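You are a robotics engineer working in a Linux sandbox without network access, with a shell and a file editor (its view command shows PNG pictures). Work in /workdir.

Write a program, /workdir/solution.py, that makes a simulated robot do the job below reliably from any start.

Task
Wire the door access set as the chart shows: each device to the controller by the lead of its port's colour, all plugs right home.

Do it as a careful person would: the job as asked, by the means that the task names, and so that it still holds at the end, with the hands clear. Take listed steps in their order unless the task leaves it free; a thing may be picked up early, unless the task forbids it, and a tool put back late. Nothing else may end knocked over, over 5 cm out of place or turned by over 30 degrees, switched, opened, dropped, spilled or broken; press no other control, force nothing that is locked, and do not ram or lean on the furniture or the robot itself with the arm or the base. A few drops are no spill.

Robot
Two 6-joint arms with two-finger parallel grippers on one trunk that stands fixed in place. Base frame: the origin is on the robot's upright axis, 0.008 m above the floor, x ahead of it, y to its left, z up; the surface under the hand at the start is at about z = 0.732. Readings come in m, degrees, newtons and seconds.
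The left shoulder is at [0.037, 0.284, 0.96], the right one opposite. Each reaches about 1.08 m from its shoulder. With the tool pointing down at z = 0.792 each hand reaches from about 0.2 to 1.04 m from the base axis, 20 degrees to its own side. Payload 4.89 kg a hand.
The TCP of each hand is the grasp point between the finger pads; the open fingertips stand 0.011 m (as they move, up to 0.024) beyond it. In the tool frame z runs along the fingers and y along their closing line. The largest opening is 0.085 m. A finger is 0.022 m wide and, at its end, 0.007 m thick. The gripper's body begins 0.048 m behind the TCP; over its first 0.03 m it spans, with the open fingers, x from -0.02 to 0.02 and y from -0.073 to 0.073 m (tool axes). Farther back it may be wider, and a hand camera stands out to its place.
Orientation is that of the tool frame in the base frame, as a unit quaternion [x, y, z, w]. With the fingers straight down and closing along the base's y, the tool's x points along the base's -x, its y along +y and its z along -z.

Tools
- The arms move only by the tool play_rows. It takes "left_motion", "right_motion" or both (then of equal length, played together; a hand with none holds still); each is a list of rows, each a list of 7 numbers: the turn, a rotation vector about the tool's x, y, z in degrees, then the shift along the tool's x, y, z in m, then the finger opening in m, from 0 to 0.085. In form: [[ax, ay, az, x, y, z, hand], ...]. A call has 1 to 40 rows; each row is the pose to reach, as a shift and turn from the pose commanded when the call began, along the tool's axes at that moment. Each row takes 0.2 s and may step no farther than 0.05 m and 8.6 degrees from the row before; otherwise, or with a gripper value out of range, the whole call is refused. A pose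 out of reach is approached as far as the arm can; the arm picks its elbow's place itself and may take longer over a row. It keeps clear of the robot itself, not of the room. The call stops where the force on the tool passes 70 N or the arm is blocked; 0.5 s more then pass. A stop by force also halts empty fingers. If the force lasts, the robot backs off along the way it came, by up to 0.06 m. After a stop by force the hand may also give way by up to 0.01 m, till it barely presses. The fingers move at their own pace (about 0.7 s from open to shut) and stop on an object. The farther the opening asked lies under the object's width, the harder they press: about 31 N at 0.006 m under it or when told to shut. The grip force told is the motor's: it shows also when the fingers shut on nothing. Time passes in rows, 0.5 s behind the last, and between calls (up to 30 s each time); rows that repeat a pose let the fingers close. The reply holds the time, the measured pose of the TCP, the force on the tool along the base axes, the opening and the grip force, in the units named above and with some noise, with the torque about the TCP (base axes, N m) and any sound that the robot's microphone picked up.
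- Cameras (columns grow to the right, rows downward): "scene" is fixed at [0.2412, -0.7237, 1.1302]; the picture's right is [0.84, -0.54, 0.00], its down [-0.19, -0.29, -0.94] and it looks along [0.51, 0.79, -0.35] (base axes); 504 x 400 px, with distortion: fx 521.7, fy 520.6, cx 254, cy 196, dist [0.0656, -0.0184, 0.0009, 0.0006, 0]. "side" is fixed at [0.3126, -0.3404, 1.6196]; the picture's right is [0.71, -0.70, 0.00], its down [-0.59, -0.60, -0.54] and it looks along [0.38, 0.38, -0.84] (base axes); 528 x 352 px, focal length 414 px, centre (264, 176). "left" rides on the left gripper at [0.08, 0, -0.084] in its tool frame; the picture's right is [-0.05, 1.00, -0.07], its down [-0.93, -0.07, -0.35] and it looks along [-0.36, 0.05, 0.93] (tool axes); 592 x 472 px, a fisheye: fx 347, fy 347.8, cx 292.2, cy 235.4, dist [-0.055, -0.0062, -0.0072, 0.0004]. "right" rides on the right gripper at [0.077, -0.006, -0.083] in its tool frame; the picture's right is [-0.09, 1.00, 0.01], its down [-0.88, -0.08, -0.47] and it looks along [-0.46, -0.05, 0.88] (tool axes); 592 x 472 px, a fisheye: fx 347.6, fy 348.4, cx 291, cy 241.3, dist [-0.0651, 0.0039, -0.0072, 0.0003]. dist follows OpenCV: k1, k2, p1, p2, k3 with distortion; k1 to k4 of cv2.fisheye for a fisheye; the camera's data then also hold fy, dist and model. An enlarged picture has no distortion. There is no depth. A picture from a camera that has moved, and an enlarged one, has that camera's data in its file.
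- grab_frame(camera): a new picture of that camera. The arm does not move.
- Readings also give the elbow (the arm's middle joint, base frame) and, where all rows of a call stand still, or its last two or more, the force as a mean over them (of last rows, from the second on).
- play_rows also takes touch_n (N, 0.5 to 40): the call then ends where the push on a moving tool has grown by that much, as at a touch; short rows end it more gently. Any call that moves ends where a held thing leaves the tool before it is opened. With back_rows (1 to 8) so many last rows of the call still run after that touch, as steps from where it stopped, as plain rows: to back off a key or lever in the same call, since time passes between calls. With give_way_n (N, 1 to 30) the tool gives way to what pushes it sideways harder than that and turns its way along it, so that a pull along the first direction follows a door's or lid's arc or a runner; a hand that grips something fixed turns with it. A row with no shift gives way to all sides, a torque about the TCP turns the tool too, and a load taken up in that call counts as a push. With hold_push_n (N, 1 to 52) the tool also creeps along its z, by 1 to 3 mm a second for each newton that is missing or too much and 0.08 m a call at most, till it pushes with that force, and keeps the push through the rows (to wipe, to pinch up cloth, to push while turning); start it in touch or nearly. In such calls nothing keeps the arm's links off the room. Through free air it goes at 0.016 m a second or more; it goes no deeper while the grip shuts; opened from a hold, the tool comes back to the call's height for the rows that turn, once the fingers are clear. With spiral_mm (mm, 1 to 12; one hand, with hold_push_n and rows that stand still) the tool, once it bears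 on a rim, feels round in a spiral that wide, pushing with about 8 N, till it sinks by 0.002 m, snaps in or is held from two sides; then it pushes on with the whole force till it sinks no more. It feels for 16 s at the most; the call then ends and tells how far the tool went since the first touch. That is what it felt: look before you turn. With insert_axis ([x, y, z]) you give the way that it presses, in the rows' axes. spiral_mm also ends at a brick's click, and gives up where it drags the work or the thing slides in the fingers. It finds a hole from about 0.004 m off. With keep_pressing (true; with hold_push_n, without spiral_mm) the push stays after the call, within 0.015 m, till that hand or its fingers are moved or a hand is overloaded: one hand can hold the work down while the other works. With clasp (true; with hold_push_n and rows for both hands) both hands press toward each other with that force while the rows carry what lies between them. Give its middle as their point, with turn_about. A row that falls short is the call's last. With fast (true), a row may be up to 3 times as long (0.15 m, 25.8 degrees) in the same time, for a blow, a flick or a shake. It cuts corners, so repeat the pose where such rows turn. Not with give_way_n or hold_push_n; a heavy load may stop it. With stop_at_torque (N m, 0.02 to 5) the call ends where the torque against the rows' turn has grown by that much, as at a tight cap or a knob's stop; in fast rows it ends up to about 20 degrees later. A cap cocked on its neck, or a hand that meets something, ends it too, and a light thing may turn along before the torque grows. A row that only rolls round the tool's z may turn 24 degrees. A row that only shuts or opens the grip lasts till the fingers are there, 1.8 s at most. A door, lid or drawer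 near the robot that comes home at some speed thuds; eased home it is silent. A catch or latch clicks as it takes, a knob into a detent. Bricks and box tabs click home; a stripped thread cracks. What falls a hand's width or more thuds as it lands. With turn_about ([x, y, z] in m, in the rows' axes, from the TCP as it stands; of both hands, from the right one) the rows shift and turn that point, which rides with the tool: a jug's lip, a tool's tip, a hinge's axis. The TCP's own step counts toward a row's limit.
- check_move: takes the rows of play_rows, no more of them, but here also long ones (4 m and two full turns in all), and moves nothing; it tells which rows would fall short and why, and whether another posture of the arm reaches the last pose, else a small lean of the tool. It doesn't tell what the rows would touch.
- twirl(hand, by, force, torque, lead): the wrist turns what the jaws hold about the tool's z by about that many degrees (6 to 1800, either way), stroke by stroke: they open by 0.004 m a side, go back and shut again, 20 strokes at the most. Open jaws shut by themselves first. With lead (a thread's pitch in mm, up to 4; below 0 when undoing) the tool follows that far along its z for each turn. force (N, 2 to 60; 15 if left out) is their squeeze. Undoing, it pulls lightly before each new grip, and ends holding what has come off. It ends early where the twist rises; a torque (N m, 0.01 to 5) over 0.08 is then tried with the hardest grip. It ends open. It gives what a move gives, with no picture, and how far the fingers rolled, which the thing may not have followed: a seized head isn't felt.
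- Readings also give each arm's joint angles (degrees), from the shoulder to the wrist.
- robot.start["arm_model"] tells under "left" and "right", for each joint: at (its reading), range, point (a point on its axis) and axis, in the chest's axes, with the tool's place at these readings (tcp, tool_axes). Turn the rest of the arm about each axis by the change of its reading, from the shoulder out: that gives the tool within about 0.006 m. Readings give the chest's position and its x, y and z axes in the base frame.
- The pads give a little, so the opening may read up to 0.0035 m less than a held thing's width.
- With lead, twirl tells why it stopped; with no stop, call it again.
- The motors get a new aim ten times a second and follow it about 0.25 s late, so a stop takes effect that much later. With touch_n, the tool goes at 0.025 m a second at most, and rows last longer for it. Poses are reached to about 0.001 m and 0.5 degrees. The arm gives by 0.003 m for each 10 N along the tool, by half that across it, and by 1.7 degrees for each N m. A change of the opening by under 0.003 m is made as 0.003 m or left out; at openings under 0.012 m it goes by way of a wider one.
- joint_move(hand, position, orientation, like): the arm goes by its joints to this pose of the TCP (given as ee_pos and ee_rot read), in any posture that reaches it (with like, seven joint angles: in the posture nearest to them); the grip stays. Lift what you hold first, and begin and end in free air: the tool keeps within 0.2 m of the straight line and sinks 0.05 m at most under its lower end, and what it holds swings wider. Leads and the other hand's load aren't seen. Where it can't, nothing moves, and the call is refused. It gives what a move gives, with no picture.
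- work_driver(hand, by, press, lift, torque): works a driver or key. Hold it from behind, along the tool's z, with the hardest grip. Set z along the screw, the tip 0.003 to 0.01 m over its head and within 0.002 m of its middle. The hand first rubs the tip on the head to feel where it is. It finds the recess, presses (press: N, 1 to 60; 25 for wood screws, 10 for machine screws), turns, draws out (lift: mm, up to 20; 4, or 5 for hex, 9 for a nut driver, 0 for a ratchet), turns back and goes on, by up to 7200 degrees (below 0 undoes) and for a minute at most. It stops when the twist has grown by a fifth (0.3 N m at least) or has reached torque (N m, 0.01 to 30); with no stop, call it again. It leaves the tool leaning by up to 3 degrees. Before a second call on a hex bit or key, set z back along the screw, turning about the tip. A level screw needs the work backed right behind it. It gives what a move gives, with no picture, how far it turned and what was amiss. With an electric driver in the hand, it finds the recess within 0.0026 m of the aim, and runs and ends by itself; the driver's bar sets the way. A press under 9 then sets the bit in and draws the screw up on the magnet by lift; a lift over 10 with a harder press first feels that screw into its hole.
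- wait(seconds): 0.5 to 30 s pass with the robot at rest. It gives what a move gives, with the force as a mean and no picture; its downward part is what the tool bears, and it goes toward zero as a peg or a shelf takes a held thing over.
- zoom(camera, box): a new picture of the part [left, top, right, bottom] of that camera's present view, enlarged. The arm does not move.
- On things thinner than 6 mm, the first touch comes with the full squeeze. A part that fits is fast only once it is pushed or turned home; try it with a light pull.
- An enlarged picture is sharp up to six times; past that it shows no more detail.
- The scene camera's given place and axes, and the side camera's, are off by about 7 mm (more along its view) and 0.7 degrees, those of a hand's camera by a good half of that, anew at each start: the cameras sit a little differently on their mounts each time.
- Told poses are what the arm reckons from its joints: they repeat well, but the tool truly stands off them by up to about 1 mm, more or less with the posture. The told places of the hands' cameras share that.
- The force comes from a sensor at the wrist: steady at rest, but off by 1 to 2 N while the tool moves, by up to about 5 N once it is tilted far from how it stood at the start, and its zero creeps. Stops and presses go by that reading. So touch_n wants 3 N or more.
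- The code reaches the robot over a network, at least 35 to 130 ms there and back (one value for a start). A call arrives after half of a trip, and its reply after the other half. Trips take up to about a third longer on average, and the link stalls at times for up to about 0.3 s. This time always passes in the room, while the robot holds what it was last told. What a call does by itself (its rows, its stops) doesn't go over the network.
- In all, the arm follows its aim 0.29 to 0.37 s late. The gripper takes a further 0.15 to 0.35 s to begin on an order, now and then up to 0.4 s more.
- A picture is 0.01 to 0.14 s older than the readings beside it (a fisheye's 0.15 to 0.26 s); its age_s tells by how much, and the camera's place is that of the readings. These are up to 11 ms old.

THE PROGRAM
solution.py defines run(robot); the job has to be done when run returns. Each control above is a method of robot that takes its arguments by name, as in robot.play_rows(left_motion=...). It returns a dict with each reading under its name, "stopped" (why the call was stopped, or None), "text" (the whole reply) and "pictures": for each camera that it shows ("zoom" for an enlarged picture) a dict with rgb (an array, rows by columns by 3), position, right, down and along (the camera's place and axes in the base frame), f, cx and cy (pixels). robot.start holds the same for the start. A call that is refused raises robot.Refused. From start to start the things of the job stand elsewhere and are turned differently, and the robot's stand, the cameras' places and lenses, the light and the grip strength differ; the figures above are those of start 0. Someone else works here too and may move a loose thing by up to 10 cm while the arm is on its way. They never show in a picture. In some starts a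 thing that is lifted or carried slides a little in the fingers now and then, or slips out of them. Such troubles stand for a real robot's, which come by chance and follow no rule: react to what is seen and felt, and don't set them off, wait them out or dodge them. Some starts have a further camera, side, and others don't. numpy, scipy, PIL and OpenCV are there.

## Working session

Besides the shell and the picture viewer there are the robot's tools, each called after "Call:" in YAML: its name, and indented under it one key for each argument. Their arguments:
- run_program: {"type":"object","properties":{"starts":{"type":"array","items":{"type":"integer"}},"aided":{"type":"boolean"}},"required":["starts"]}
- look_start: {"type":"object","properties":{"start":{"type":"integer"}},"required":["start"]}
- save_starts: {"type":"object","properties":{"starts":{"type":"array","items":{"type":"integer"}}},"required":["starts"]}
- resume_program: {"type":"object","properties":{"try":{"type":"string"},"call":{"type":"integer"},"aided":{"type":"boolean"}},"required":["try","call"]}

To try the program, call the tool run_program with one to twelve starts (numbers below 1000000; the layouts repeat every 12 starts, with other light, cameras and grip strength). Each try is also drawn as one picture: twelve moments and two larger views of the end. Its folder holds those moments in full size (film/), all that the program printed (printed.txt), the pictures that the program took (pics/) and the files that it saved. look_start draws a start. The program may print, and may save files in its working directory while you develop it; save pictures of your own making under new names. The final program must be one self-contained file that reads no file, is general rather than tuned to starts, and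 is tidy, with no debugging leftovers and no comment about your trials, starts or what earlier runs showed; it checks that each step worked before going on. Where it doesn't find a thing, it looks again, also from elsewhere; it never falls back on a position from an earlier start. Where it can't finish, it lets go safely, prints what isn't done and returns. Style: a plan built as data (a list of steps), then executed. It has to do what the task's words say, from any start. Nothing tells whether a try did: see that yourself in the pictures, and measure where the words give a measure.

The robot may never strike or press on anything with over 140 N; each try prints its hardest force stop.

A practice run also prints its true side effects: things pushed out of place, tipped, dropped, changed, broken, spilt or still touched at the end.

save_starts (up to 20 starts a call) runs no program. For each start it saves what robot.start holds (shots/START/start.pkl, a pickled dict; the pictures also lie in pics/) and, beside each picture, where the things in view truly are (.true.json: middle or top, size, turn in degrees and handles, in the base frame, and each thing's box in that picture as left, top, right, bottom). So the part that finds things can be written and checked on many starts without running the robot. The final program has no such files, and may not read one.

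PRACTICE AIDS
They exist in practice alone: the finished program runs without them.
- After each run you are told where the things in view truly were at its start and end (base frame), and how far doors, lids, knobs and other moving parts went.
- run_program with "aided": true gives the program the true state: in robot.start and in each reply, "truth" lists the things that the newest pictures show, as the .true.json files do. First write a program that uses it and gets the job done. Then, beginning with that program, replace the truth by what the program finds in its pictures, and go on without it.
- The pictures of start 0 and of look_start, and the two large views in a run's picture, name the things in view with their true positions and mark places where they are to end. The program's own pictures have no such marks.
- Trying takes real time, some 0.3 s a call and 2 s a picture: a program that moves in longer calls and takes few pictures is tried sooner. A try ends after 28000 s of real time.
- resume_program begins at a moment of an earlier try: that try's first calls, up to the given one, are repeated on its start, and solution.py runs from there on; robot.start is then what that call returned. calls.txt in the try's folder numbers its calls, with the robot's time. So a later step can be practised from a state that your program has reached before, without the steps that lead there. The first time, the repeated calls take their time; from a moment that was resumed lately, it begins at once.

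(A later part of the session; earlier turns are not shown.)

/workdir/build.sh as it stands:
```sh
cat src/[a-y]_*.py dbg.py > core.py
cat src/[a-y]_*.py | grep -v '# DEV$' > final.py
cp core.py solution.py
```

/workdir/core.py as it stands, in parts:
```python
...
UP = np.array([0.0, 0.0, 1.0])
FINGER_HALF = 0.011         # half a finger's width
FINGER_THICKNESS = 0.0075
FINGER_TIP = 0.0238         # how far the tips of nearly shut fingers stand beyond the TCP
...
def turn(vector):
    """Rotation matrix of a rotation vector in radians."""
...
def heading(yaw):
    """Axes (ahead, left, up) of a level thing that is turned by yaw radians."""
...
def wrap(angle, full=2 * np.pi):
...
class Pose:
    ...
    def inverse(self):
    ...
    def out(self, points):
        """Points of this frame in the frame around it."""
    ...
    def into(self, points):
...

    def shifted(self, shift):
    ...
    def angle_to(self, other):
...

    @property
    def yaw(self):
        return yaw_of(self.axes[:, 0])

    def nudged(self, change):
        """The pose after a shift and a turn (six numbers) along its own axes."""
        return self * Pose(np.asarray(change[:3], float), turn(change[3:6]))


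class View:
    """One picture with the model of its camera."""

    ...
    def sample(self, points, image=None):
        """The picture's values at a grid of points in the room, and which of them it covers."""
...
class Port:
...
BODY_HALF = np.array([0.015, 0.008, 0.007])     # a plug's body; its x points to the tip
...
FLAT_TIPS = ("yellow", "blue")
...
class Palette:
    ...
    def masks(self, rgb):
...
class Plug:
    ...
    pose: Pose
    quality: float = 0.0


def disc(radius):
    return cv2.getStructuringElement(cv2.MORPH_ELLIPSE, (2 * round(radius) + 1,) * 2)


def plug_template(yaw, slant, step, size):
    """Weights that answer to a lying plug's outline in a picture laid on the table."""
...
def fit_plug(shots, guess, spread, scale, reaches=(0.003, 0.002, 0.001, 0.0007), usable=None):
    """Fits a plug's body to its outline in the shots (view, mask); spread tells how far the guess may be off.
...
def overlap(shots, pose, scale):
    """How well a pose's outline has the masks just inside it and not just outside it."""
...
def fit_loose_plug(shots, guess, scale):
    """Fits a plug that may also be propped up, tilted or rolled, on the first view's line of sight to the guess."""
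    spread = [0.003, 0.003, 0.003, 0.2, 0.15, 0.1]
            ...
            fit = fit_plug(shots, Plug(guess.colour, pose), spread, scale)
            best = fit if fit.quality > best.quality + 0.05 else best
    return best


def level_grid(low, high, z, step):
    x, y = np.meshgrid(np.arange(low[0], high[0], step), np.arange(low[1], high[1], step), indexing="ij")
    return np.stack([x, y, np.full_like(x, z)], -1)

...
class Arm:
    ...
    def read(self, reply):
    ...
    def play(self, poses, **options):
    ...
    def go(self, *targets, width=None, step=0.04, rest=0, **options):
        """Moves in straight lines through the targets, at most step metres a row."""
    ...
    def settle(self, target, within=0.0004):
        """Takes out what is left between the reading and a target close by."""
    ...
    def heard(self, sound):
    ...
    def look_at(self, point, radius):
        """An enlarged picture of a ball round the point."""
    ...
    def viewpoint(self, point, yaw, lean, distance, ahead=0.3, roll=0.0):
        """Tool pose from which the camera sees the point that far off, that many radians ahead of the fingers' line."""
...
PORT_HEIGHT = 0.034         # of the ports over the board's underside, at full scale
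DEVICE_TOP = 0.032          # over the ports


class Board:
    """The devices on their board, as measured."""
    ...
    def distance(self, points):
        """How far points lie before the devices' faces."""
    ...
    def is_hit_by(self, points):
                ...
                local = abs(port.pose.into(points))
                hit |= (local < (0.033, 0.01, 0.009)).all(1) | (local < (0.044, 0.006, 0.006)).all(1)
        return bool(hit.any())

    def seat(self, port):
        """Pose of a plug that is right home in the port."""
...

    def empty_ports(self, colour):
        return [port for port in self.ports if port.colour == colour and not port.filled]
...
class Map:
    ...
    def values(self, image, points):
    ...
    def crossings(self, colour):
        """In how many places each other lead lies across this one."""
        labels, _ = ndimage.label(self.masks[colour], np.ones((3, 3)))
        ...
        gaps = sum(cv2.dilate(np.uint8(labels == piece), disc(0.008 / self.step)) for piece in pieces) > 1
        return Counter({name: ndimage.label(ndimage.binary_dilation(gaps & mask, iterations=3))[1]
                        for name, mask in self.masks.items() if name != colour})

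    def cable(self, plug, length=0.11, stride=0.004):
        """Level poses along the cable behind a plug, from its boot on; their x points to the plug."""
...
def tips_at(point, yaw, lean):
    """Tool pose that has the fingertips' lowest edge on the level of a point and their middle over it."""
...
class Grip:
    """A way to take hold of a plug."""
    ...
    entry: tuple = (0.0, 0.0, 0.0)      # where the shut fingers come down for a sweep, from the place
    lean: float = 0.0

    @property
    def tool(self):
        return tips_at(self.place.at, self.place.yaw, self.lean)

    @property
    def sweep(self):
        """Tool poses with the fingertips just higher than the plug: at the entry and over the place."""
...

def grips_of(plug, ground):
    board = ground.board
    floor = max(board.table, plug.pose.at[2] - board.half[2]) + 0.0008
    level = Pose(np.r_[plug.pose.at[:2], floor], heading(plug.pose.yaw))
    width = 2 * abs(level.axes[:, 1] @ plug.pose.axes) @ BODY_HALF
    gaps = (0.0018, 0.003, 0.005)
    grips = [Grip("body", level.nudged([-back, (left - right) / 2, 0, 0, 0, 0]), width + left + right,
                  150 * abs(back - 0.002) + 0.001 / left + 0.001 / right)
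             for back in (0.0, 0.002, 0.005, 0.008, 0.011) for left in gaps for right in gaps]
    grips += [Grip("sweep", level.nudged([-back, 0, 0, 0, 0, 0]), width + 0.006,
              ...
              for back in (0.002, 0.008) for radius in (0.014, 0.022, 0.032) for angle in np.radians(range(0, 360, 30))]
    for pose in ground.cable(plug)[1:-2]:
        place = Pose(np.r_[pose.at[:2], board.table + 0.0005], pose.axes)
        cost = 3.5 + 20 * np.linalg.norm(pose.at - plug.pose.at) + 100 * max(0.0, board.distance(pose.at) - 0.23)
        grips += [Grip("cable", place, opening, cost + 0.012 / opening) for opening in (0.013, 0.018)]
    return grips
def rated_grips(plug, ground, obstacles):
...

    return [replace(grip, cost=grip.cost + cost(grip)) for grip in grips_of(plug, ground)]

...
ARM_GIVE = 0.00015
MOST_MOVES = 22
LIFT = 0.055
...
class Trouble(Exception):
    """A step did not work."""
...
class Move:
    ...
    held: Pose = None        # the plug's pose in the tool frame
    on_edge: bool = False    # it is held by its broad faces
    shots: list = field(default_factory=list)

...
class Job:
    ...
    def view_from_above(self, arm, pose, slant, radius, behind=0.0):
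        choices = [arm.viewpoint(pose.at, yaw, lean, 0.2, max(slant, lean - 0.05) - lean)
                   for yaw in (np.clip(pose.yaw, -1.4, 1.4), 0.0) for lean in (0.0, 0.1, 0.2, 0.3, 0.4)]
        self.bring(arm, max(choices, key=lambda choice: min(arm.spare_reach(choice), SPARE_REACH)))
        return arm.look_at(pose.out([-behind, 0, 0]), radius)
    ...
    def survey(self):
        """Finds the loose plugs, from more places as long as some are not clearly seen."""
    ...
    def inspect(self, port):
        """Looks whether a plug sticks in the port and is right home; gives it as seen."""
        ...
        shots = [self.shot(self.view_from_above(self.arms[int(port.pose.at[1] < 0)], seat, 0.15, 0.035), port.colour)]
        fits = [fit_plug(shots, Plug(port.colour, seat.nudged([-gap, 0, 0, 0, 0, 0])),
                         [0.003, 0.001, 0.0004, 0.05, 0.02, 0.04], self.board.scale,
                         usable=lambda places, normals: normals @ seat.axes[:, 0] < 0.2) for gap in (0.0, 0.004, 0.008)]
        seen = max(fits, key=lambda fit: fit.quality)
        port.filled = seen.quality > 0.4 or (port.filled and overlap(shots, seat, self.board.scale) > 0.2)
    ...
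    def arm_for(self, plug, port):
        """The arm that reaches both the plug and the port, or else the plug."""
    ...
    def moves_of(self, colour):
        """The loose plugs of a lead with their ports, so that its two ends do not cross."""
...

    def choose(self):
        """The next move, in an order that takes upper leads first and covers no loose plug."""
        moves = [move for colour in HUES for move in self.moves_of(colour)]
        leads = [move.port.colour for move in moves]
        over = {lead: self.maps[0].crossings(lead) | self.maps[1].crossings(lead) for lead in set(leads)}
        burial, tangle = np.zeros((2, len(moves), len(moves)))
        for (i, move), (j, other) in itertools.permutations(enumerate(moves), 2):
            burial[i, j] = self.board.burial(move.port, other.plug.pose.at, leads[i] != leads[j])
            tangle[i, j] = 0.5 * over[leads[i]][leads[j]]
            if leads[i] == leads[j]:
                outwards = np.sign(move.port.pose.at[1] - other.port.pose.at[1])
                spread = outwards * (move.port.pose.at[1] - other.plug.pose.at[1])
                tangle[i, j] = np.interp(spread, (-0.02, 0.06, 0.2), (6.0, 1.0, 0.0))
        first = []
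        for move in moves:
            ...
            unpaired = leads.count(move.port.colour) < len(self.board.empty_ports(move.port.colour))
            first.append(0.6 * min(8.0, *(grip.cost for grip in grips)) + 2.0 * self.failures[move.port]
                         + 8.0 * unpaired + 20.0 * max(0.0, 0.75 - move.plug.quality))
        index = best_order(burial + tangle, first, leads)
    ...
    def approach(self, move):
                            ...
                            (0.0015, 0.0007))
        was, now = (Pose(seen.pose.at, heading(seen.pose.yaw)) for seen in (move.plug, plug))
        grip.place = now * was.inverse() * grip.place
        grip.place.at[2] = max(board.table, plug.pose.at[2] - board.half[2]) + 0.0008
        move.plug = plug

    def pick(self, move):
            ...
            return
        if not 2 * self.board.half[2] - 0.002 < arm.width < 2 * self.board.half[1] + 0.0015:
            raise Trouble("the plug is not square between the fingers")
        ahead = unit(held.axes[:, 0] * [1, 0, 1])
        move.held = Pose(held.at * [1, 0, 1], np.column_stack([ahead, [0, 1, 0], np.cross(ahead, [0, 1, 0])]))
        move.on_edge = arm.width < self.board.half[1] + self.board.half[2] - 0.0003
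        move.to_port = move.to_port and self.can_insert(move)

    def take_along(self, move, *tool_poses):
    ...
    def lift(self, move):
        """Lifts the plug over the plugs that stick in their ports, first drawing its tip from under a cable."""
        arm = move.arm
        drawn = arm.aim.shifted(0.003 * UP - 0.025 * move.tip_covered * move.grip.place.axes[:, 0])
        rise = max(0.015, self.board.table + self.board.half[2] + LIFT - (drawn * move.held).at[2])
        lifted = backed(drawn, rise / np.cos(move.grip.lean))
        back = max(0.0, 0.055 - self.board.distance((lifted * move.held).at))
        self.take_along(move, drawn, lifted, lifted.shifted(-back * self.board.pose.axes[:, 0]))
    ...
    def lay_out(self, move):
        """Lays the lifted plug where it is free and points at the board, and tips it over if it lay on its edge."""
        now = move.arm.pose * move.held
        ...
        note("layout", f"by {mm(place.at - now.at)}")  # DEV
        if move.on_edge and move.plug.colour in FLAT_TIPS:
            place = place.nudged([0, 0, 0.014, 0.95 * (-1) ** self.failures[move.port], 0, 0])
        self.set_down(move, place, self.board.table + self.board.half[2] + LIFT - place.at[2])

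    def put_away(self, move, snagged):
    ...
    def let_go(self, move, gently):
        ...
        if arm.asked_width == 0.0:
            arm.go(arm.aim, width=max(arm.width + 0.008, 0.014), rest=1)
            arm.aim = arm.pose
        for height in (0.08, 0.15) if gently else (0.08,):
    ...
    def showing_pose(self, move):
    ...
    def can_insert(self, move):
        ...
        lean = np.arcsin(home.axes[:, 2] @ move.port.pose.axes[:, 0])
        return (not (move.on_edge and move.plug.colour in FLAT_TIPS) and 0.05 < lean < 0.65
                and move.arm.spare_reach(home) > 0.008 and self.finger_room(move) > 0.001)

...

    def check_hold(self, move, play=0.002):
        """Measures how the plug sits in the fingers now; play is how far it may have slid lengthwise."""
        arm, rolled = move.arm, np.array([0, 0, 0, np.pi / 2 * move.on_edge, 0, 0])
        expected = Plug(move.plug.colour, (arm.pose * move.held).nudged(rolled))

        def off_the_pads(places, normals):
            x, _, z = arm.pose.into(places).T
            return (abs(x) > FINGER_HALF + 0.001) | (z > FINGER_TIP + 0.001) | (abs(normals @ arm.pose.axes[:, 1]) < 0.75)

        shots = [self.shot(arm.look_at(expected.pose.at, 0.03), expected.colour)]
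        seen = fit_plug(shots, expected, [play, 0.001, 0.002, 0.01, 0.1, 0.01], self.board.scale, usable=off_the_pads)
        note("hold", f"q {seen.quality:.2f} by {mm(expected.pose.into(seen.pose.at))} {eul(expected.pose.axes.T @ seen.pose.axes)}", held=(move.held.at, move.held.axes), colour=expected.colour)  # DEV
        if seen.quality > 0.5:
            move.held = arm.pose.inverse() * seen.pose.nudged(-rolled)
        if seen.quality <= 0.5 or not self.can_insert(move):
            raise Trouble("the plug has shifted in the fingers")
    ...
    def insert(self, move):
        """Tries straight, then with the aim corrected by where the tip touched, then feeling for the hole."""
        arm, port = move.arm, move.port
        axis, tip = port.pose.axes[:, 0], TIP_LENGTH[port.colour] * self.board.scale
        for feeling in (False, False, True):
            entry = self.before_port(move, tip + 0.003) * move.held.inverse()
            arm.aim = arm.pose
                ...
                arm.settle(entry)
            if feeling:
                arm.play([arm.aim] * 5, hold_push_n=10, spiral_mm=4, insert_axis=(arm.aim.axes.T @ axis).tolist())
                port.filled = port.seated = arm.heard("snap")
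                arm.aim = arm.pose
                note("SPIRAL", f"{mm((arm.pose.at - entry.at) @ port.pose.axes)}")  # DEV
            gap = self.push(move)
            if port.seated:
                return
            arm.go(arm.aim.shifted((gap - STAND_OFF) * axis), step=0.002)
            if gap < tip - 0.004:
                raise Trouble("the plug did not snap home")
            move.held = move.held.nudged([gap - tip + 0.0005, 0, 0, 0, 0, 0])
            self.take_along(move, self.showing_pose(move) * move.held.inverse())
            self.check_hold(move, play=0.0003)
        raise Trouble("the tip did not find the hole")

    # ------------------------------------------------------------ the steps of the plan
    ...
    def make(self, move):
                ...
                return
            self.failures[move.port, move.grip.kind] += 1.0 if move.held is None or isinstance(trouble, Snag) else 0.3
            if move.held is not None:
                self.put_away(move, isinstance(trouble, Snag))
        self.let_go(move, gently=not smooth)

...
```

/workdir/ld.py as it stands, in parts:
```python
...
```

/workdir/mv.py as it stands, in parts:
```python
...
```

```bash
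cd /workdir && python - <<'EOF'
def edit(p, *pairs):
    s=open(p).read()
    for a,b in pairs:
        assert s.count(a)==1,(p,a,s.count(a))
        s=s.replace(a,b)
    open(p,'w').write(s)
import inspect
open('ed.py','w').write('''def edit(p, *pairs):
    s=open(p).read()
    for a,b in pairs:
        assert s.count(a)==1,(p,a,s.count(a))
        s=s.replace(a,b)
    open(p,'w').write(s)
''')
edit('src/a_base.py',
('''    def nudged(self, change):
        """The pose after a shift and a turn (six numbers) along its own axes."""
        return self * Pose(np.asarray(change[:3], float), turn(change[3:6]))
''','''    @property
    def roll(self):
        return float(np.arctan2(self.axes[2, 1], self.axes[2, 2]))

    def nudged(self, change):
        """The pose after a shift and a turn (six numbers) along its own axes."""
        return self * Pose(np.asarray(change[:3], float), turn(change[3:6]))

    def rolled(self, angle):
        return self.nudged([0, 0, 0, angle, 0, 0])
'''))
edit('src/c_plugs.py',
('''    quality: float = 0.0

''','''    quality: float = 0.0

    @property
    def cant(self):
        """How far it is rolled from lying on one of its faces."""
        return wrap(self.pose.roll, np.pi / 2)

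'''),
('''            best = fit if fit.quality > best.quality + 0.05 else best
    return best
''','''            best = fit if fit.quality > best.quality + 0.05 else best
    beyond = np.outer(BODY_HALF[0] + np.linspace(0.004, 0.018, 8), [1.0, 0, 0])[None]
    ahead, behind = (np.mean([view.sample(best.pose.out(way * beyond), mask)[0] for view, mask in shots]) for way in (1, -1))
    if ahead > behind + 0.3:
        return fit_plug(shots, Plug(best.colour, best.pose.nudged([0, 0, 0, 0, 0, np.pi])), spread, scale)
    return best
'''),
('''"""Fits a plug that may also be propped up, tilted or rolled, on the first view's line of sight to the guess."""''',
 '''"""Fits a plug that may also be propped up, tilted, rolled or reversed, on the first view's line of sight."""'''))
edit('src/e_site.py',
('''                hit |= (local < (0.033, 0.01, 0.009)).all(1) | (local < (0.044, 0.006, 0.006)).all(1)
''','''                hit |= (local[:, None] < PLUGGED_ROOM).all(2).any(1)
'''),
('''DEVICE_TOP = 0.032          # over the ports
''','''DEVICE_TOP = 0.032          # over the ports
PLUGGED_ROOM = ((0.033, 0.01, 0.009), (0.044, 0.006, 0.006), (0.058, 0.004, 0.004))     # body, boot, stiff end of the cable
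'''),
('''        """In how many places each other lead lies across this one."""''','''        """The places at which each other lead lies across this one."""'''),
('''        return Counter({name: ndimage.label(ndimage.binary_dilation(gaps & mask, iterations=3))[1]
                        for name, mask in self.masks.items() if name != colour})
''','''        spots = {name: ndimage.label(ndimage.binary_dilation(gaps & mask, iterations=3))[0]
                 for name, mask in self.masks.items() if name != colour}
        return {name: [self.grid[part].mean((0, 1)) for part in ndimage.find_objects(labels)]
                for name, labels in spots.items()}
'''),
('''    lean: float = 0.0

    @property
    def tool(self):
        return tips_at(self.place.at, self.place.yaw, self.lean)
''','''    lean: float = 0.0
    cant: float = 0.0        # sideways lean, for a plug that lies on a corner

    @property
    def tool(self):
        clearance = (self.opening / 2 + FINGER_THICKNESS) * abs(np.sin(self.cant))
        return self.place.shifted(clearance * UP).rolled(self.cant) * tips_at(np.zeros(3), 0.0, self.lean)
'''),
('''def grips_of(plug, ground):
    board = ground.board
    floor = max(board.table, plug.pose.at[2] - board.half[2]) + 0.0008
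    level = Pose(np.r_[plug.pose.at[:2], floor], heading(plug.pose.yaw))
    width = 2 * abs(level.axes[:, 1] @ plug.pose.axes) @ BODY_HALF
    gaps = (0.0018, 0.003, 0.005)
    grips = [Grip("body", level.nudged([-back, (left - right) / 2, 0, 0, 0, 0]), width + left + right,
                  150 * abs(back - 0.002) + 0.001 / left + 0.001 / right)
''','''def grips_of(plug, ground, cables):
    board = ground.board
    level = board.footing(plug)
    width = 2 * abs(level.axes[:, 1] @ plug.pose.axes) @ BODY_HALF
    gaps, cant = (0.0018, 0.003, 0.005), 0.3 * np.sign(plug.cant) * (abs(plug.cant) > 0.4)
    grips = [Grip("body", level.nudged([-back, (left - right) / 2, 0, 0, 0, 0]), width + left + right,
                  150 * abs(back - 0.002) + 0.001 / left + 0.001 / right, cant=cant)
'''),
('''    for pose in ground.cable(plug)[1:-2]:
        place = Pose(np.r_[pose.at[:2], board.table + 0.0005], pose.axes)
        cost = 3.5 + 20 * np.linalg.norm(pose.at - plug.pose.at) + 100 * max(0.0, board.distance(pose.at) - 0.23)
''','''    cable = ground.cable(plug)
    crossed = [ground.values(cables, np.linspace(a.at, b.at, 4)).max() > 0.5 for a, b in zip(cable, cable[1:])]
    for index, pose in enumerate(cable[1:-2], 1):
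        place = Pose(np.r_[pose.at[:2], board.table + 0.0005], pose.axes)
        cost = (3.2 + 20 * np.linalg.norm(pose.at - plug.pose.at) + 1.5 * any(crossed[index:])
                + 100 * max(0.0, board.distance(pose.at) - 0.23))
'''),
('''for grip in grips_of(plug, ground)]''','''for grip in grips_of(plug, ground, cables)]'''),
('''    def empty_ports(self, colour):''','''    def footing(self, plug):
        """Level pose under a loose plug, as low as the fingertips should go."""
        bottom = plug.pose.at[2] - abs(plug.pose.axes[2, 1:]) @ self.half[1:]
        return Pose(np.r_[plug.pose.at[:2], max(self.table, bottom) + 0.0008], heading(plug.pose.yaw))

    def empty_ports(self, colour):'''))
edit('src/f_job.py',
('MOST_MOVES = 22','MOST_MOVES = 30'),
('''    on_edge: bool = False    # it is held by its broad faces
''','''    twist: float = 0.0       # how far its body is rolled from that pose
'''),
('''        over = {lead: self.maps[0].crossings(lead) | self.maps[1].crossings(lead) for lead in set(leads)}
''','''        crossings = {lead: [ground.crossings(lead) for ground in self.maps[:2]] for lead in set(leads)}
'''),
('''            tangle[i, j] = 0.5 * over[leads[i]][leads[j]]
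            if leads[i] == leads[j]:
                outwards = np.sign(move.port.pose.at[1] - other.port.pose.at[1])
                spread = outwards * (move.port.pose.at[1] - other.plug.pose.at[1])
                tangle[i, j] = np.interp(spread, (-0.02, 0.06, 0.2), (6.0, 1.0, 0.0))
''','''            tangle[i, j] = self.tangle(move, other, crossings[leads[i]])
'''),
('''+ 2.0 * self.failures[move.port]
''','''+ 2.0 * max(0, self.failures[move.port] - 2)
'''),
('''    def choose(self):
''','''    def tangle(self, move, later, crossings):
        """How badly a move would drag about or fence in the plug of a later one."""
        now, goal = later.plug.pose.at, later.port.pose.at
        if move.port.colour == later.port.colour:
            spread = np.sign(move.port.pose.at[1] - goal[1]) * (move.port.pose.at[1] - now[1])
            return np.interp(spread, (-0.02, 0.06, 0.2), (6.0, 1.0, 0.0))
        riding = max(sum(0.5 + 3.0 * np.exp(-np.sum((at - now) ** 2 / 0.05 ** 2 + (at - move.plug.pose.at) ** 2 / 0.12 ** 2))
                         for at in seen[later.port.colour]) for seen in crossings)
        right, left = sorted(port.pose.at[1] for port in self.ports if port.colour == move.port.colour)
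        fenced_in = right < now[1] < left and self.board.distance(now) < 0.17
        return riding + 6.0 * fenced_in * abs(goal[1] - np.clip(goal[1], right, left))

    def choose(self):
'''),
('''        choices = [arm.viewpoint(pose.at, yaw, lean, 0.2, max(slant, lean - 0.05) - lean)
                   for yaw in (np.clip(pose.yaw, -1.4, 1.4), 0.0) for lean in (0.0, 0.1, 0.2, 0.3, 0.4)]
''','''        lengthwise = pose.yaw if abs(pose.yaw) < 1.75 else wrap(pose.yaw, np.pi)
        choices = [arm.viewpoint(pose.at, yaw, lean, 0.2, max(slant, lean - 0.05) - lean)
                   for yaw in (np.clip(lengthwise, -1.4, 1.4), 0.0) for lean in (0.0, 0.1, 0.2, 0.3, 0.4)]
'''),
('''        was, now = (Pose(seen.pose.at, heading(seen.pose.yaw)) for seen in (move.plug, plug))
        grip.place = now * was.inverse() * grip.place
        grip.place.at[2] = max(board.table, plug.pose.at[2] - board.half[2]) + 0.0008
''','''        grip.place = board.footing(plug) * board.footing(move.plug).inverse() * grip.place
'''),
('''        if not 2 * self.board.half[2] - 0.002 < arm.width < 2 * self.board.half[1] + 0.0015:
            raise Trouble("the plug is not square between the fingers")
''','''        _, wide, high = 2 * self.board.half
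        if not high - 0.002 < arm.width < (np.hypot(wide, high) if abs(move.plug.cant) > 0.25 else wide + 0.0015):
            raise Trouble("the fingers do not hold the plug alone")
'''),
('''        move.on_edge = arm.width < self.board.half[1] + self.board.half[2] - 0.0003
''','''        if arm.width < (wide + high) / 2 - 0.0003:
            move.twist = np.pi / 2 * (-1) ** self.moves_left
        elif arm.width > wide + 0.0015:
            move.twist = wrap(move.plug.pose.roll, np.pi) - grip.cant
'''),
('''        """Lays the lifted plug where it is free and points at the board, and tips it over if it lay on its edge."""''',
 '''        """Lays the lifted plug where it is free and points at the board; one with a flat tip on its broad face."""'''),
('''        if move.on_edge and move.plug.colour in FLAT_TIPS:
            place = place.nudged([0, 0, 0.014, 0.95 * (-1) ** self.failures[move.port], 0, 0])
''','''        if move.plug.colour in FLAT_TIPS:
            tilt = -np.clip(move.twist, -0.95, 0.95)
            place = place.shifted(0.015 * abs(tilt) * UP).rolled(tilt)
'''),
('''            arm.go(arm.aim, width=max(arm.width + 0.008, 0.014), rest=1)
''','''            arm.go(arm.aim, width=arm.width + (0.008 if move.port.filled else 0.015), rest=1)
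'''),
('''        return (not (move.on_edge and move.plug.colour in FLAT_TIPS) and 0.05 < lean < 0.65
''','''        return ((abs(move.twist) < 0.1 or move.plug.colour not in FLAT_TIPS) and 0.05 < lean < 0.65
'''),
('''        arm, rolled = move.arm, np.array([0, 0, 0, np.pi / 2 * move.on_edge, 0, 0])
        expected = Plug(move.plug.colour, (arm.pose * move.held).nudged(rolled))

        def off_the_pads(places, normals):
            x, _, z = arm.pose.into(places).T
            return (abs(x) > FINGER_HALF + 0.001) | (z > FINGER_TIP + 0.001) | (abs(normals @ arm.pose.axes[:, 1]) < 0.75)

        shots = [self.shot(arm.look_at(expected.pose.at, 0.03), expected.colour)]
        seen = fit_plug(shots, expected, [play, 0.001, 0.002, 0.01, 0.1, 0.01], self.board.scale, usable=off_the_pads)
''','''        arm = move.arm
        expected = Plug(move.plug.colour, arm.pose * move.held.rolled(move.twist))
        shot = self.shot(arm.look_at(expected.pose.at, 0.03), expected.colour)
        seen = fit_held_plug(shot, expected, arm.pose, play, self.board.scale)
'''),
('''            move.held = arm.pose.inverse() * seen.pose.nudged(-rolled)
''','''            body = arm.pose.inverse() * seen.pose
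            move.twist = np.arctan2(-body.axes[1, 2], body.axes[1, 1])
            move.held = body.rolled(-move.twist)
'''),
('''            self.failures[move.port, move.grip.kind] += 1.0 if move.held is None or isinstance(trouble, Snag) else 0.3
            if move.held is not None:
                self.put_away(move, isinstance(trouble, Snag))
''','''            snagged = isinstance(trouble, Snag)
            for kind in ("body", "sweep") if snagged and move.grip.kind != "cable" else (move.grip.kind,):
                self.failures[move.port, kind] += 2.0 if snagged else 1.0 if move.held is None else 0.3
            if move.held is not None:
                self.put_away(move, snagged)
'''),
('''        """Tries straight, then with the aim corrected by where the tip touched, then feeling for the hole."""''',
 '''        """Pushes the plug in, feels for the hole if the tip bears on its rim, and looks again if that fails too."""'''),
('''        for feeling in (False, False, True):
''','''        for attempt in range(3):
'''),
('''            if feeling:
                arm.play([arm.aim] * 5, hold_push_n=10, spiral_mm=4, insert_axis=(arm.aim.axes.T @ axis).tolist())
                port.filled = port.seated = arm.heard("snap")
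                arm.aim = arm.pose
                note("SPIRAL", f"{mm((arm.pose.at - entry.at) @ port.pose.axes)}")  # DEV
            gap = self.push(move)
''','''            gap = self.push(move)
            in_mouth = tip - 0.004 < gap < tip - 0.0015
            if in_mouth or (attempt and gap > tip - 0.004):
                arm.go(arm.aim.shifted(-0.002 * axis), step=0.002)
                arm.play([arm.aim] * 5, hold_push_n=10, spiral_mm=2.5 if in_mouth else 4,
                         insert_axis=(arm.aim.axes.T @ axis).tolist())
                port.filled = port.seated = arm.heard("snap")
                arm.aim = arm.pose
                note("SPIRAL", f"{mm((arm.pose.at - entry.at) @ port.pose.axes)}")  # DEV
                gap = self.push(move)
'''),
('''            move.held = move.held.nudged([gap - tip + 0.0005, 0, 0, 0, 0, 0])
            self.take_along(move, self.showing_pose(move) * move.held.inverse())
            self.check_hold(move, play=0.0003)
''','''            on_face = gap > tip - 0.0015
            move.held = move.held.nudged([on_face * (gap - tip + 0.0005), 0, 0, 0, 0, 0])
            self.take_along(move, self.showing_pose(move) * move.held.inverse())
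            self.check_hold(move, play=0.0003 if on_face else 0.002)
'''))
edit('src/c_plugs.py',
('''def level_grid(''','''def fit_held_plug(shot, guess, tool, play, scale):
    """Fits a plug between the fingers, where it may have slid, pitched or rolled."""
    def off_the_pads(places, normals):
        x, _, z = tool.into(places).T
        return (abs(x) > FINGER_HALF + 0.001) | (z > FINGER_TIP + 0.001) | (abs(normals @ tool.axes[:, 1]) < 0.75)

    best = fit_plug([shot], guess, [play, 0.001, 0.002, 0.01, 0.1, 0.01], scale, usable=off_the_pads)
    if best.quality < 0.6 or best.pose.angle_to(guess.pose) > 0.1:
        slides = (-0.006, -0.003, 0.0, 0.003, 0.006)
        poses = [Pose(guess.pose.at + tool.axes @ [x, 0, z], turn(tool.axes[:, 1] * pitch) @ guess.pose.axes).rolled(roll)
                 for x in slides for z in slides for pitch in (-0.4, -0.2, 0.0, 0.2, 0.4)
                 for roll in (0.0, -0.3, 0.3, -0.7, 0.7, -1.3, 1.3)]
        for pose in sorted(poses, key=lambda pose: -overlap([shot], pose, scale))[:6]:
            fit = fit_plug([shot], Plug(guess.colour, pose), [0.002, 0.001, 0.002, 0.1, 0.1, 0.03], scale, usable=off_the_pads)
            best = fit if fit.quality > best.quality + 0.05 else best
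    return best


def level_grid('''))
EOF
sh build.sh; grep -n on_edge core.py; cat > t15.py <<'EOF'
from ds import *
import sys,time
for run in sys.argv[1:]:
    C,board,shot,_=cases(run)
    for c in C:
        if 'hold' not in c['notes']: continue
        n=c['notes']['hold']; v=n['view']; T=v.tool; e=Plug(n['colour'],T*Pose(*n['held'])); t=time.time()
        q=fit_held_plug(shot(v,e.colour),e,T,0.002,board.scale); t=time.time()-t
        if t>0.5: print(run,v.pn,f"{e.colour[0]}{q.quality:.2f}",mm(e.pose.into(q.pose.at)),eul(e.pose.axes.T@q.pose.axes),f'{t:.1f}s was',n['text'])
        elif run=='010_start121':
            for d in ([0.005,0,0,0,0,0],[0,0,0.004,0,0.3,0],[0,0,0,0.6,0,0]):
                r=fit_held_plug(shot(v,e.colour),Plug(e.colour,e.pose.nudged(d)),T,0.002,board.scale)
                print(f"{r.quality:.2f}",mm(q.pose.into(r.pose.out([0.027,0,0]))),eul(q.pose.axes.T@r.pose.axes)[1:],end=' | ')
            print()
EOF
python t15.py 010_start130 010_start121 008_start0 008_start1 008_start2; python t14.py 010_start130 | awk '$1>55' | cut -c1-80
```

```text
010_start130 113 r0.48 [3.4, 1.0, -2.3] [1.7, 0.3, -84.9] 1.5s was q 0.41 by [-0.0, 1.9, -0.8] [0.1, 3.7, 0.0]
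0.81 [29.2, -0.1, -0.5] [-2.9, 0.0] | 0.77 [25.2, 0.0, -4.1] [16.9, -0.0] | 0.84 [23.4, -0.1, -4.3] [21.0, -0.6] | 
0.93 [28.7, -0.0, -0.4] [-2.2, 0.0] | 0.77 [25.2, 0.0, -4.4] [17.7, 0.0] | 0.91 [28.9, -0.2, -0.4] [-2.5, -0.5] | 
0.94 [28.8, -0.1, -0.4] [-2.4, 0.0] | 0.77 [25.3, -0.0, -4.2] [17.0, 0.0] | 0.89 [27.0, -0.1, -0.0] [-0.0, -0.4] | 
0.92 [28.3, -0.0, -0.3] [-2.1, 0.0] | 0.81 [25.2, 0.0, -4.2] [17.1, -0.0] | 0.94 [27.0, 0.0, 0.0] [-0.1, 0.1] | 
0.88 [24.4, 0.2, 0.6] [3.6, -0.1] | 0.76 [25.2, 0.0, -3.5] [14.9, -0.0] | 0.89 [27.0, -0.1, -0.0] [-0.0, -0.3] | 
0.90 [28.4, -0.1, -0.3] [-2.1, 0.0] | 0.74 [25.3, 0.0, -3.2] [13.8, 0.0] | 0.94 [25.6, 0.2, 0.4] [2.0, -0.3] | 
0.88 [28.6, -0.0, -0.3] [-2.3, -0.0] | 0.76 [25.4, 0.0, -5.0] [19.3, -0.1] | 0.91 [27.0, -0.1, 0.0] [-0.0, -0.1] | 
0.82 [28.9, -0.1, -0.4] [-2.6, -0.0] | 0.74 [25.5, -0.0, -4.6] [17.7, -0.0] | 0.87 [27.1, -0.0, -0.0] [-0.1, -0.4] | 
0.90 [28.9, -0.0, -0.4] [-2.3, 0.0] | 0.85 [25.3, 0.0, -4.8] [18.8, -0.1] | 0.84 [30.9, -0.2, -0.7] [-5.7, -0.6] | 
0.91 [28.9, -0.0, -0.4] [-1.9, 0.0] | 0.91 [27.7, -0.1, -0.2] [-0.5, -0.4] | 0.92 [28.8, -0.2, -0.5] [-1.6, -0.9] | 
008_start1 46 r0.88 [-1.2, -0.4, -1.2] [-0.0, -11.0, 0.0] 1.2s was q 0.58 by [-1.8, -0.7, -0.9] [0.0, -10.1, -0.0]
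008_start1 66 o0.85 [-0.7, 0.2, -1.0] [-0.0, -8.4, -0.0] 1.3s was q 0.62 by [-1.0, -0.2, -0.9] [0.0, -8.3, -0.1]
008_start1 71 y0.87 [-0.2, 0.0, -0.6] [-0.1, -9.9, 0.0] 1.2s was q 0.65 by [-0.0, 0.0, -0.6] [0.0, -9.6, -0.0]
008_start2 78 y0.77 [-0.0, -0.0, 5.9] [-0.1, 18.9, 0.0] 1.3s was q 0.41 by [1.0, 0.1, 1.3] [-0.0, -1.0, 0.0]
58 r 0.99 0.86 q 0.92 z 0.2 [-26.0, 4.1, 0.0] | was q 0.91 z 0.2 y
62 y 0.89 0.94 q 0.97 z -0.4 [56.6, -0.4, 0.9] | was q 0.97 z -0.4 
68 r 0.79 0.19 q 0.71 z 31.3 [-49.3, -1.9, -5.4] | was q 0.05 z -0.9 
72 g 0.98 0.97 q 0.98 z -0.1 [-15.4, -0.3, -1.5] | was q 0.97 z -0.1 
78 g 0.99 0.93 q 0.96 z -0.2 [18.3, -0.1, -3.5] | was q 0.96 z -0.2 
84 b 0.97 0.95 q 0.96 z -0.1 [-27.2, -0.4, 0.6] | was q 0.96 z 0.0 y
90 b 1.00 0.96 q 0.97 z -0.1 [63.6, -0.6, 1.8] | was q 0.97 z -0.0 
96 r 0.91 0.36 q 0.99 z 27.8 [-48.5, -5.2, -7.2] | was q 0.99 z 27.9 
101 r 0.97 0.39 q 1.00 z 23.0 [-46.2, 4.2, -1.7] | was q 1.00 z 23.1 
105 r 0.98 0.57 q 0.85 z 4.1 [-49.0, 7.9, 17.6] | was q 0.85 z 4.3 y
110 r 0.95 0.58 q 0.96 z 4.0 [-54.5, 0.1, 29.3] | was q 0.96 z 4.0 y
116 r 0.95 0.46 q 0.91 z 5.4 [19.4, 8.6, 36.2] | was q 0.91 z 5.6 y
121 r 0.96 0.45 q 0.91 z 5.3 [19.1, 9.7, 36.0] | was q 0.91 z 5.4 y
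126 r 0.96 0.46 q 0.91 z 5.7 [16.0, 9.9, 35.5] | was q 0.82 z 5.2 y
131 r 0.95 0.34 q 0.93 z 5.7 [14.7, 11.2, 35.6] | was q 0.92 z 5.8 y
135 r 0.96 0.49 q 0.97 z 4.1 [-0.6, 7.6, -28.5] | was q 0.97 z 4.2 y
140 r 0.94 0.27 q 0.97 z 4.4 [0.9, 8.0, -28.3] | was q 0.97 z 4.5 y
```

```bash
cd /workdir && python - <<'EOF'
from ed import edit
edit('src/c_plugs.py',
('''def fit_held_plug(shot, guess, tool, play, scale):
    """Fits a plug between the fingers, where it may have slid, pitched or rolled."""''',
'''def fit_held_plug(shot, guess, tool, scale, play, good):
    """Fits a plug between the fingers; unless the fit is good, also as if it had slid, pitched or rolled."""'''),
('if best.quality < 0.6 or best.pose','if best.quality < good or best.pose'))
edit('src/f_job.py',
('def check_hold(self, move, play=0.002):','def check_hold(self, move, play=0.002, good=0.6):'),
('arm.pose, play, self.board.scale)','arm.pose, self.board.scale, play, good)'),
('play=0.0003 if on_face else 0.002)','play=0.0003 if on_face else 0.002, good=0.82)'))
EOF
sh build.sh; cat > harness.py <<'EOF'
# harness.py RUN BODYFILE : writes a solution.py for resume_program
import sys,pickle,base64,zlib
from ld import *
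L=load(sys.argv[1]); st=dict(L[0][2]); st['pictures']={k:dict(pic(L[0],k),rgb=None) for k in ('left','right')}
n=[e[1] for e in L if e[1].get('tag')=='ports'][0]
blob=base64.b64encode(zlib.compress(pickle.dumps((st,n)))).decode()
open('solution.py','w').write(open('core.py').read()+f'''
def run(robot):
    import base64,zlib
    st,n=_pickle.loads(zlib.decompress(base64.b64decode("{blob}")))
    for p in st['pictures'].values(): p['rgb']=np.zeros((472,592,3),np.uint8)
    robot=Spy(robot); now=robot.start; robot.start=st
    job=Job(robot)
    for a in job.arms: a.read(now); a.aim=a.pose; a.fix=n['fixes'][a.hand]
    job.ports=[Port(c,Pose(a,R),o) for c,o,a,R in n['ports']]; job.board=Board(job.ports,n['scale']); LOG.append(('note',n,{{}}))
    try:
        body(job)
    finally:
        job.withdraw(); save_log()
'''+open(sys.argv[2]).read())
print(pic(L[0],'left')['rgb'].shape)
EOF
cat > b1.py <<'EOF'
def body(job):
    for i,p in enumerate(job.ports): p.filled=p.seated=i!=2
    job.moves_left=4
    job.wire(); job.inspect(job.ports[2]); print(job.ports[2].seated)
EOF
python harness.py 010_start130 b1.py; grep -n -E ' 68[2-7]\.' runs/010_start130/calls.txt | head -5 | cut -c1-100; head -3 runs/010_start130/calls.txt | cut -c1-150; sed -n '38,44p' runs/010_start121/calls.txt | cut -c1-100
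```

```text
(472, 592, 3)
399:399 684.3 s play_rows
400:400 687.3 s play_rows
401:401 687.4 s grab_frame
402:402 687.7 s grab_frame
1 3.4 s play_rows
2 3.5 s zoom
3 3.9 s zoom
38 34.5 s zoom
39 34.7 s zoom
40 38.8 s play_rows
41 38.9 s grab_frame
42 39.2 s grab_frame
43 44.5 s play_rows
44 44.6 s zoom
```

Call:
resume_program:
  try: "010_start130"
  call: 400

```text
start 130: the program ran to its end; ended at 734 s after 30 calls; force stops 0; side effects: none; picture: runs/011_start130/film.png
truly, at the start (base frame, m): blue lead middle [0.665, 0.328, 0.739]; blue plug middle [0.755, 0.374, 0.743], turned -110.0 degrees; blue plug middle [0.78, 0.233, 0.743], turned -117.0 degrees; red lead middle [0.69, 0.085, 0.741]; red plug middle [0.768, 0.16, 0.743], turned -61.0 degrees; red plug middle [0.814, 0.032, 0.743], turned -74.0 degrees; yellow lead middle [0.694, 0.036, 0.739]; yellow plug middle [0.801, 0.066, 0.743], turned -125.0 degrees; yellow plug middle [0.795, -0.037, 0.743], turned -109.0 degrees; orange lead middle [0.596, -0.051, 0.737]; orange plug middle [0.698, 0.037, 0.744], turned -76.0 degrees; orange plug middle [0.702, -0.105, 0.744], turned -78.0 degrees; green lead middle [0.707, -0.126, 0.739]; green plug middle [0.826, -0.107, 0.743], turned -106.0 degrees; green plug middle [0.799, -0.204, 0.743], turned -106.0 degrees
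truly, at the end (base frame, m): blue lead middle [0.746, 0.139, 0.752]; blue plug middle [0.847, 0.21, 0.769], turned -86.0 degrees; blue plug middle [0.857, 0.081, 0.769], turned -86.0 degrees; red lead middle [0.768, 0.183, 0.757]; red plug middle [0.838, 0.302, 0.769], turned -85.0 degrees; red plug middle [0.852, 0.119, 0.768], turned -117.0 degrees; yellow lead middle [0.764, -0.062, 0.748]; yellow plug middle [0.862, 0.005, 0.769], turned -86.0 degrees; yellow plug middle [0.871, -0.113, 0.769], turned -86.0 degrees; orange lead middle [0.779, -0.156, 0.755]; orange plug middle [0.864, -0.033, 0.769], turned -85.0 degrees; orange plug middle [0.881, -0.263, 0.769], turned -87.0 degrees; green lead middle [0.811, -0.035, 0.767]; green plug middle [0.86, 0.043, 0.769], turned -86.0 degrees; green plug middle [0.877, -0.188, 0.769], turned -87.0 degrees
True
```

```bash
cd /workdir && cut -c1-150 runs/011_start130/notes.txt; python mv.py 4 0.55 011_start130:3,4,5,6; cat > b2.py <<'EOF'
def body(job):
    def pick_move(colour):
        job.survey(); m=job.moves_of(colour)[0]; m.arm=job.arm_for(m.plug,m.port); note('TEST',colour); return m
    m=pick_move('blue')
    for s in (job.examine,job.approach,job.pick,job.lift): s(m)
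    m.twist=1.5; job.lay_out(m); job.let_go(m,False)
    for _ in range(3):
        m=pick_move('blue'); job.make(m)
        if m.port.filled: break
    m=pick_move('green')
    for s in (job.examine,job.approach,job.pick,job.lift,job.carry,job.check_hold): s(m)
    m.arm.aim=m.arm.pose
    e=job.before_port(m,0.017)*m.held.inverse(); m.arm.go(job.before_port(m,0.021)*m.held.inverse(),e,step=0.004); m.arm.settle(e)
    m.arm.go(job.before_port(m,0.004)*m.held.inverse(),step=0.002); note('TEST',f'{m.arm.force} {m.arm.heard("snap")}')
    m.port.filled=m.port.seated=True; job.let_go(m,False)
    p=job.inspect(m.port)
    if m.port.filled and not m.port.seated: job.press_home(m.port,p); job.inspect(m.port)
EOF
python harness.py 010_start121 b2.py
```

```text
689 p1 loose r0.99
689 p1 choose red port of the controller left to_port True at [0.798 0.115] yaw 24 bury 0.0 tangle 0.0 first 0.2
695 p3 examine q 0.93 z 4.8 ypr [19.4, 8.4, 36.0]
695 p3 grip body cost 0.4 at [-0.7, -5.4, -7.4] open 31.2 lean 0.28 entry [0.0, 0.0, 0.0] tip False to_port True
699 p4 approach q 0.82 moved [0.2, -0.2, 0.4] z 5.0 ypr [19.2, 8.8, 35.9]
703 p4 down off [-0.6, 0.2, -0.5] F [-0.3 -1.4  0.3] w 31.5
705 p4 shut w 14.1 F [-0.3 -1.3  0.8] held [-2.3, 0.2, 25.1] grip 26.8
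708 p4 carry w 14.1 F [ 0.1 -1.3 -1.1] 
711 p4 carry w 14.1 F [-0.8 -1.3  0.6] 
711 p5 hold q 0.84 by [-1.4, 0.2, -0.6] [1.5, -1.3, -82.2]
724 p5 push 9.2:2 8.7:11 5.8:10 5.1:13 2.8:13 1.5:15! 1.3:19 side [3. 6.] 
730 p6 inspect red port of the controller seated True q 0.52 [0.2, 0.4, 0.0]
(472, 592, 3)
```

View /workdir/v/a.png

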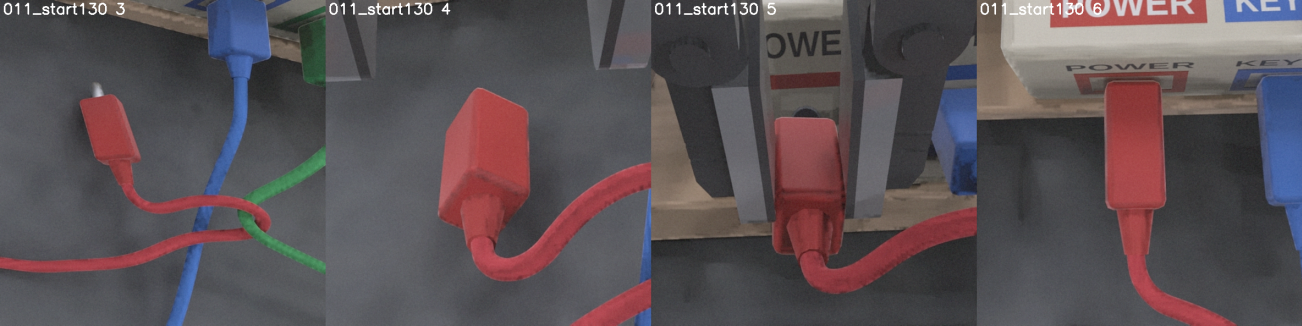

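Call:
resume_program:
  try: "010_start121"
  call: 40

```text
start 121: the program ran to its end; ended at 215 s after 95 calls; force stops 0; side effects: none; picture: runs/012_start121/film.png
truly, at the start (base frame, m): blue lead middle [0.614, 0.157, 0.751]; blue plug middle [0.73, 0.212, 0.755], turned -85.0 degrees; blue plug middle [0.717, 0.1, 0.755], turned -93.0 degrees; red lead middle [0.7, 0.118, 0.751]; red plug middle [0.817, 0.16, 0.755], turned -96.0 degrees; red plug middle [0.794, 0.085, 0.755], turned -72.0 degrees; yellow lead middle [0.711, -0.026, 0.752]; yellow plug middle [0.809, -0.024, 0.755], turned -124.0 degrees; yellow plug middle [0.806, -0.121, 0.755], turned -122.0 degrees; orange lead middle [0.639, -0.079, 0.751]; orange plug middle [0.734, -0.049, 0.755], turned -106.0 degrees; orange plug middle [0.758, -0.116, 0.755], turned -90.0 degrees; green lead middle [0.644, -0.281, 0.751]; green plug middle [0.721, -0.163, 0.755], turned -57.0 degrees; green plug middle [0.767, -0.366, 0.755], turned -105.0 degrees
truly, at the end (base frame, m): blue lead middle [0.698, 0.134, 0.759]; blue plug middle [0.851, 0.123, 0.781], turned -86.0 degrees; blue plug middle [0.729, 0.078, 0.755], turned -90.0 degrees; red lead middle [0.7, 0.117, 0.751]; red plug middle [0.816, 0.16, 0.755], turned -95.0 degrees; red plug middle [0.796, 0.084, 0.755], turned -72.0 degrees; yellow lead middle [0.711, -0.026, 0.752]; yellow plug middle [0.809, -0.024, 0.755], turned -124.0 degrees; yellow plug middle [0.806, -0.121, 0.755], turned -122.0 degrees; orange lead middle [0.639, -0.079, 0.751]; orange plug middle [0.734, -0.049, 0.755], turned -106.0 degrees; orange plug middle [0.758, -0.116, 0.755], turned -90.0 degrees; green lead middle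 [0.739, -0.147, 0.759]; green plug middle [0.863, -0.044, 0.781], turned -86.0 degrees; green plug middle [0.762, -0.323, 0.755], turned -160.0 degrees
```

```bash
cd /workdir && cut -c1-130 runs/012_start121/notes.txt | grep -vE ' (loose|carry|down|grip|approach) [^w]'|grep -v carry
```

```text
40 p1 TEST blue
48 p3 examine q 1.00 z -0.2 ypr [4.7, -0.7, 1.6]
60 p4 layout by [27.6, -76.3, -54.7]
73 p6 TEST blue
80 p8 examine q 0.99 z -0.0 ypr [-21.3, 0.5, 1.0]
88 p8 drawout by [2.3, 11.4, 0.0]
105 p10 TEST blue
112 p12 examine q 1.00 z -0.2 ypr [-21.2, 1.0, 1.4]
129 p14 hold q 0.89 by [0.3, -0.4, -0.4] [-0.1, 0.4, 0.0]
141 p14 push 12.0:-0 9.2:3 6.6:4 4.3:10 1.1:10 -0.5:15! -0.6:19 side [1. 2.] 
148 p16 TEST green
155 p18 examine q 0.97 z -0.6 ypr [33.2, 0.2, 0.8]
176 p20 hold q 0.91 by [0.4, -0.2, -0.4] [-0.0, 0.3, 0.0]
180 p20 TEST [-7.3 -2.   0. ] False
186 p21 inspect green port of the controller seated False q 0.98 [-6.2, 0.2, 0.2]
200 p21 push 5.6:10 3.8:17 1.5:15 -0.2:16! -0.3:21 side [-3.  5.] 
211 p22 inspect green port of the controller seated True q 0.96 [-0.1, 0.2, 0.1]
```

```bash
cd /workdir && python - <<'EOF'
from ed import edit
edit('src/f_job.py',
('''        fits = [fit_plug(shots, Plug(port.colour, seat.nudged([-gap, 0, 0, 0, 0, 0])),
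                         [0.003, 0.001, 0.0004, 0.05, 0.02, 0.04], self.board.scale,
                         usable=lambda places, normals: normals @ seat.axes[:, 0] < 0.2) for gap in (0.0, 0.004, 0.008)]
''','''        fits = [fit_plug(shots, Plug(port.colour, seat.nudged([-gap, 0, 0, roll, 0, 0])),
                         [0.003, 0.001, 0.0004, 0.1, 0.02, 0.04], self.board.scale,
                         usable=lambda places, normals: normals @ seat.axes[:, 0] < 0.2)
                for gap in (0.0, 0.004, 0.008) for roll in (0.0, np.pi / 4, np.pi / 2)]
'''))
EOF
sh build.sh; python -c "
import core,random
random.seed(1); print([random.randrange(100,80000)*12+i for i in range(12)])"
```

```text
[212532, 896473, 100454, 402387, 186664, 780449, 708186, 743983, 598280, 331437, 148834, 768539]
```

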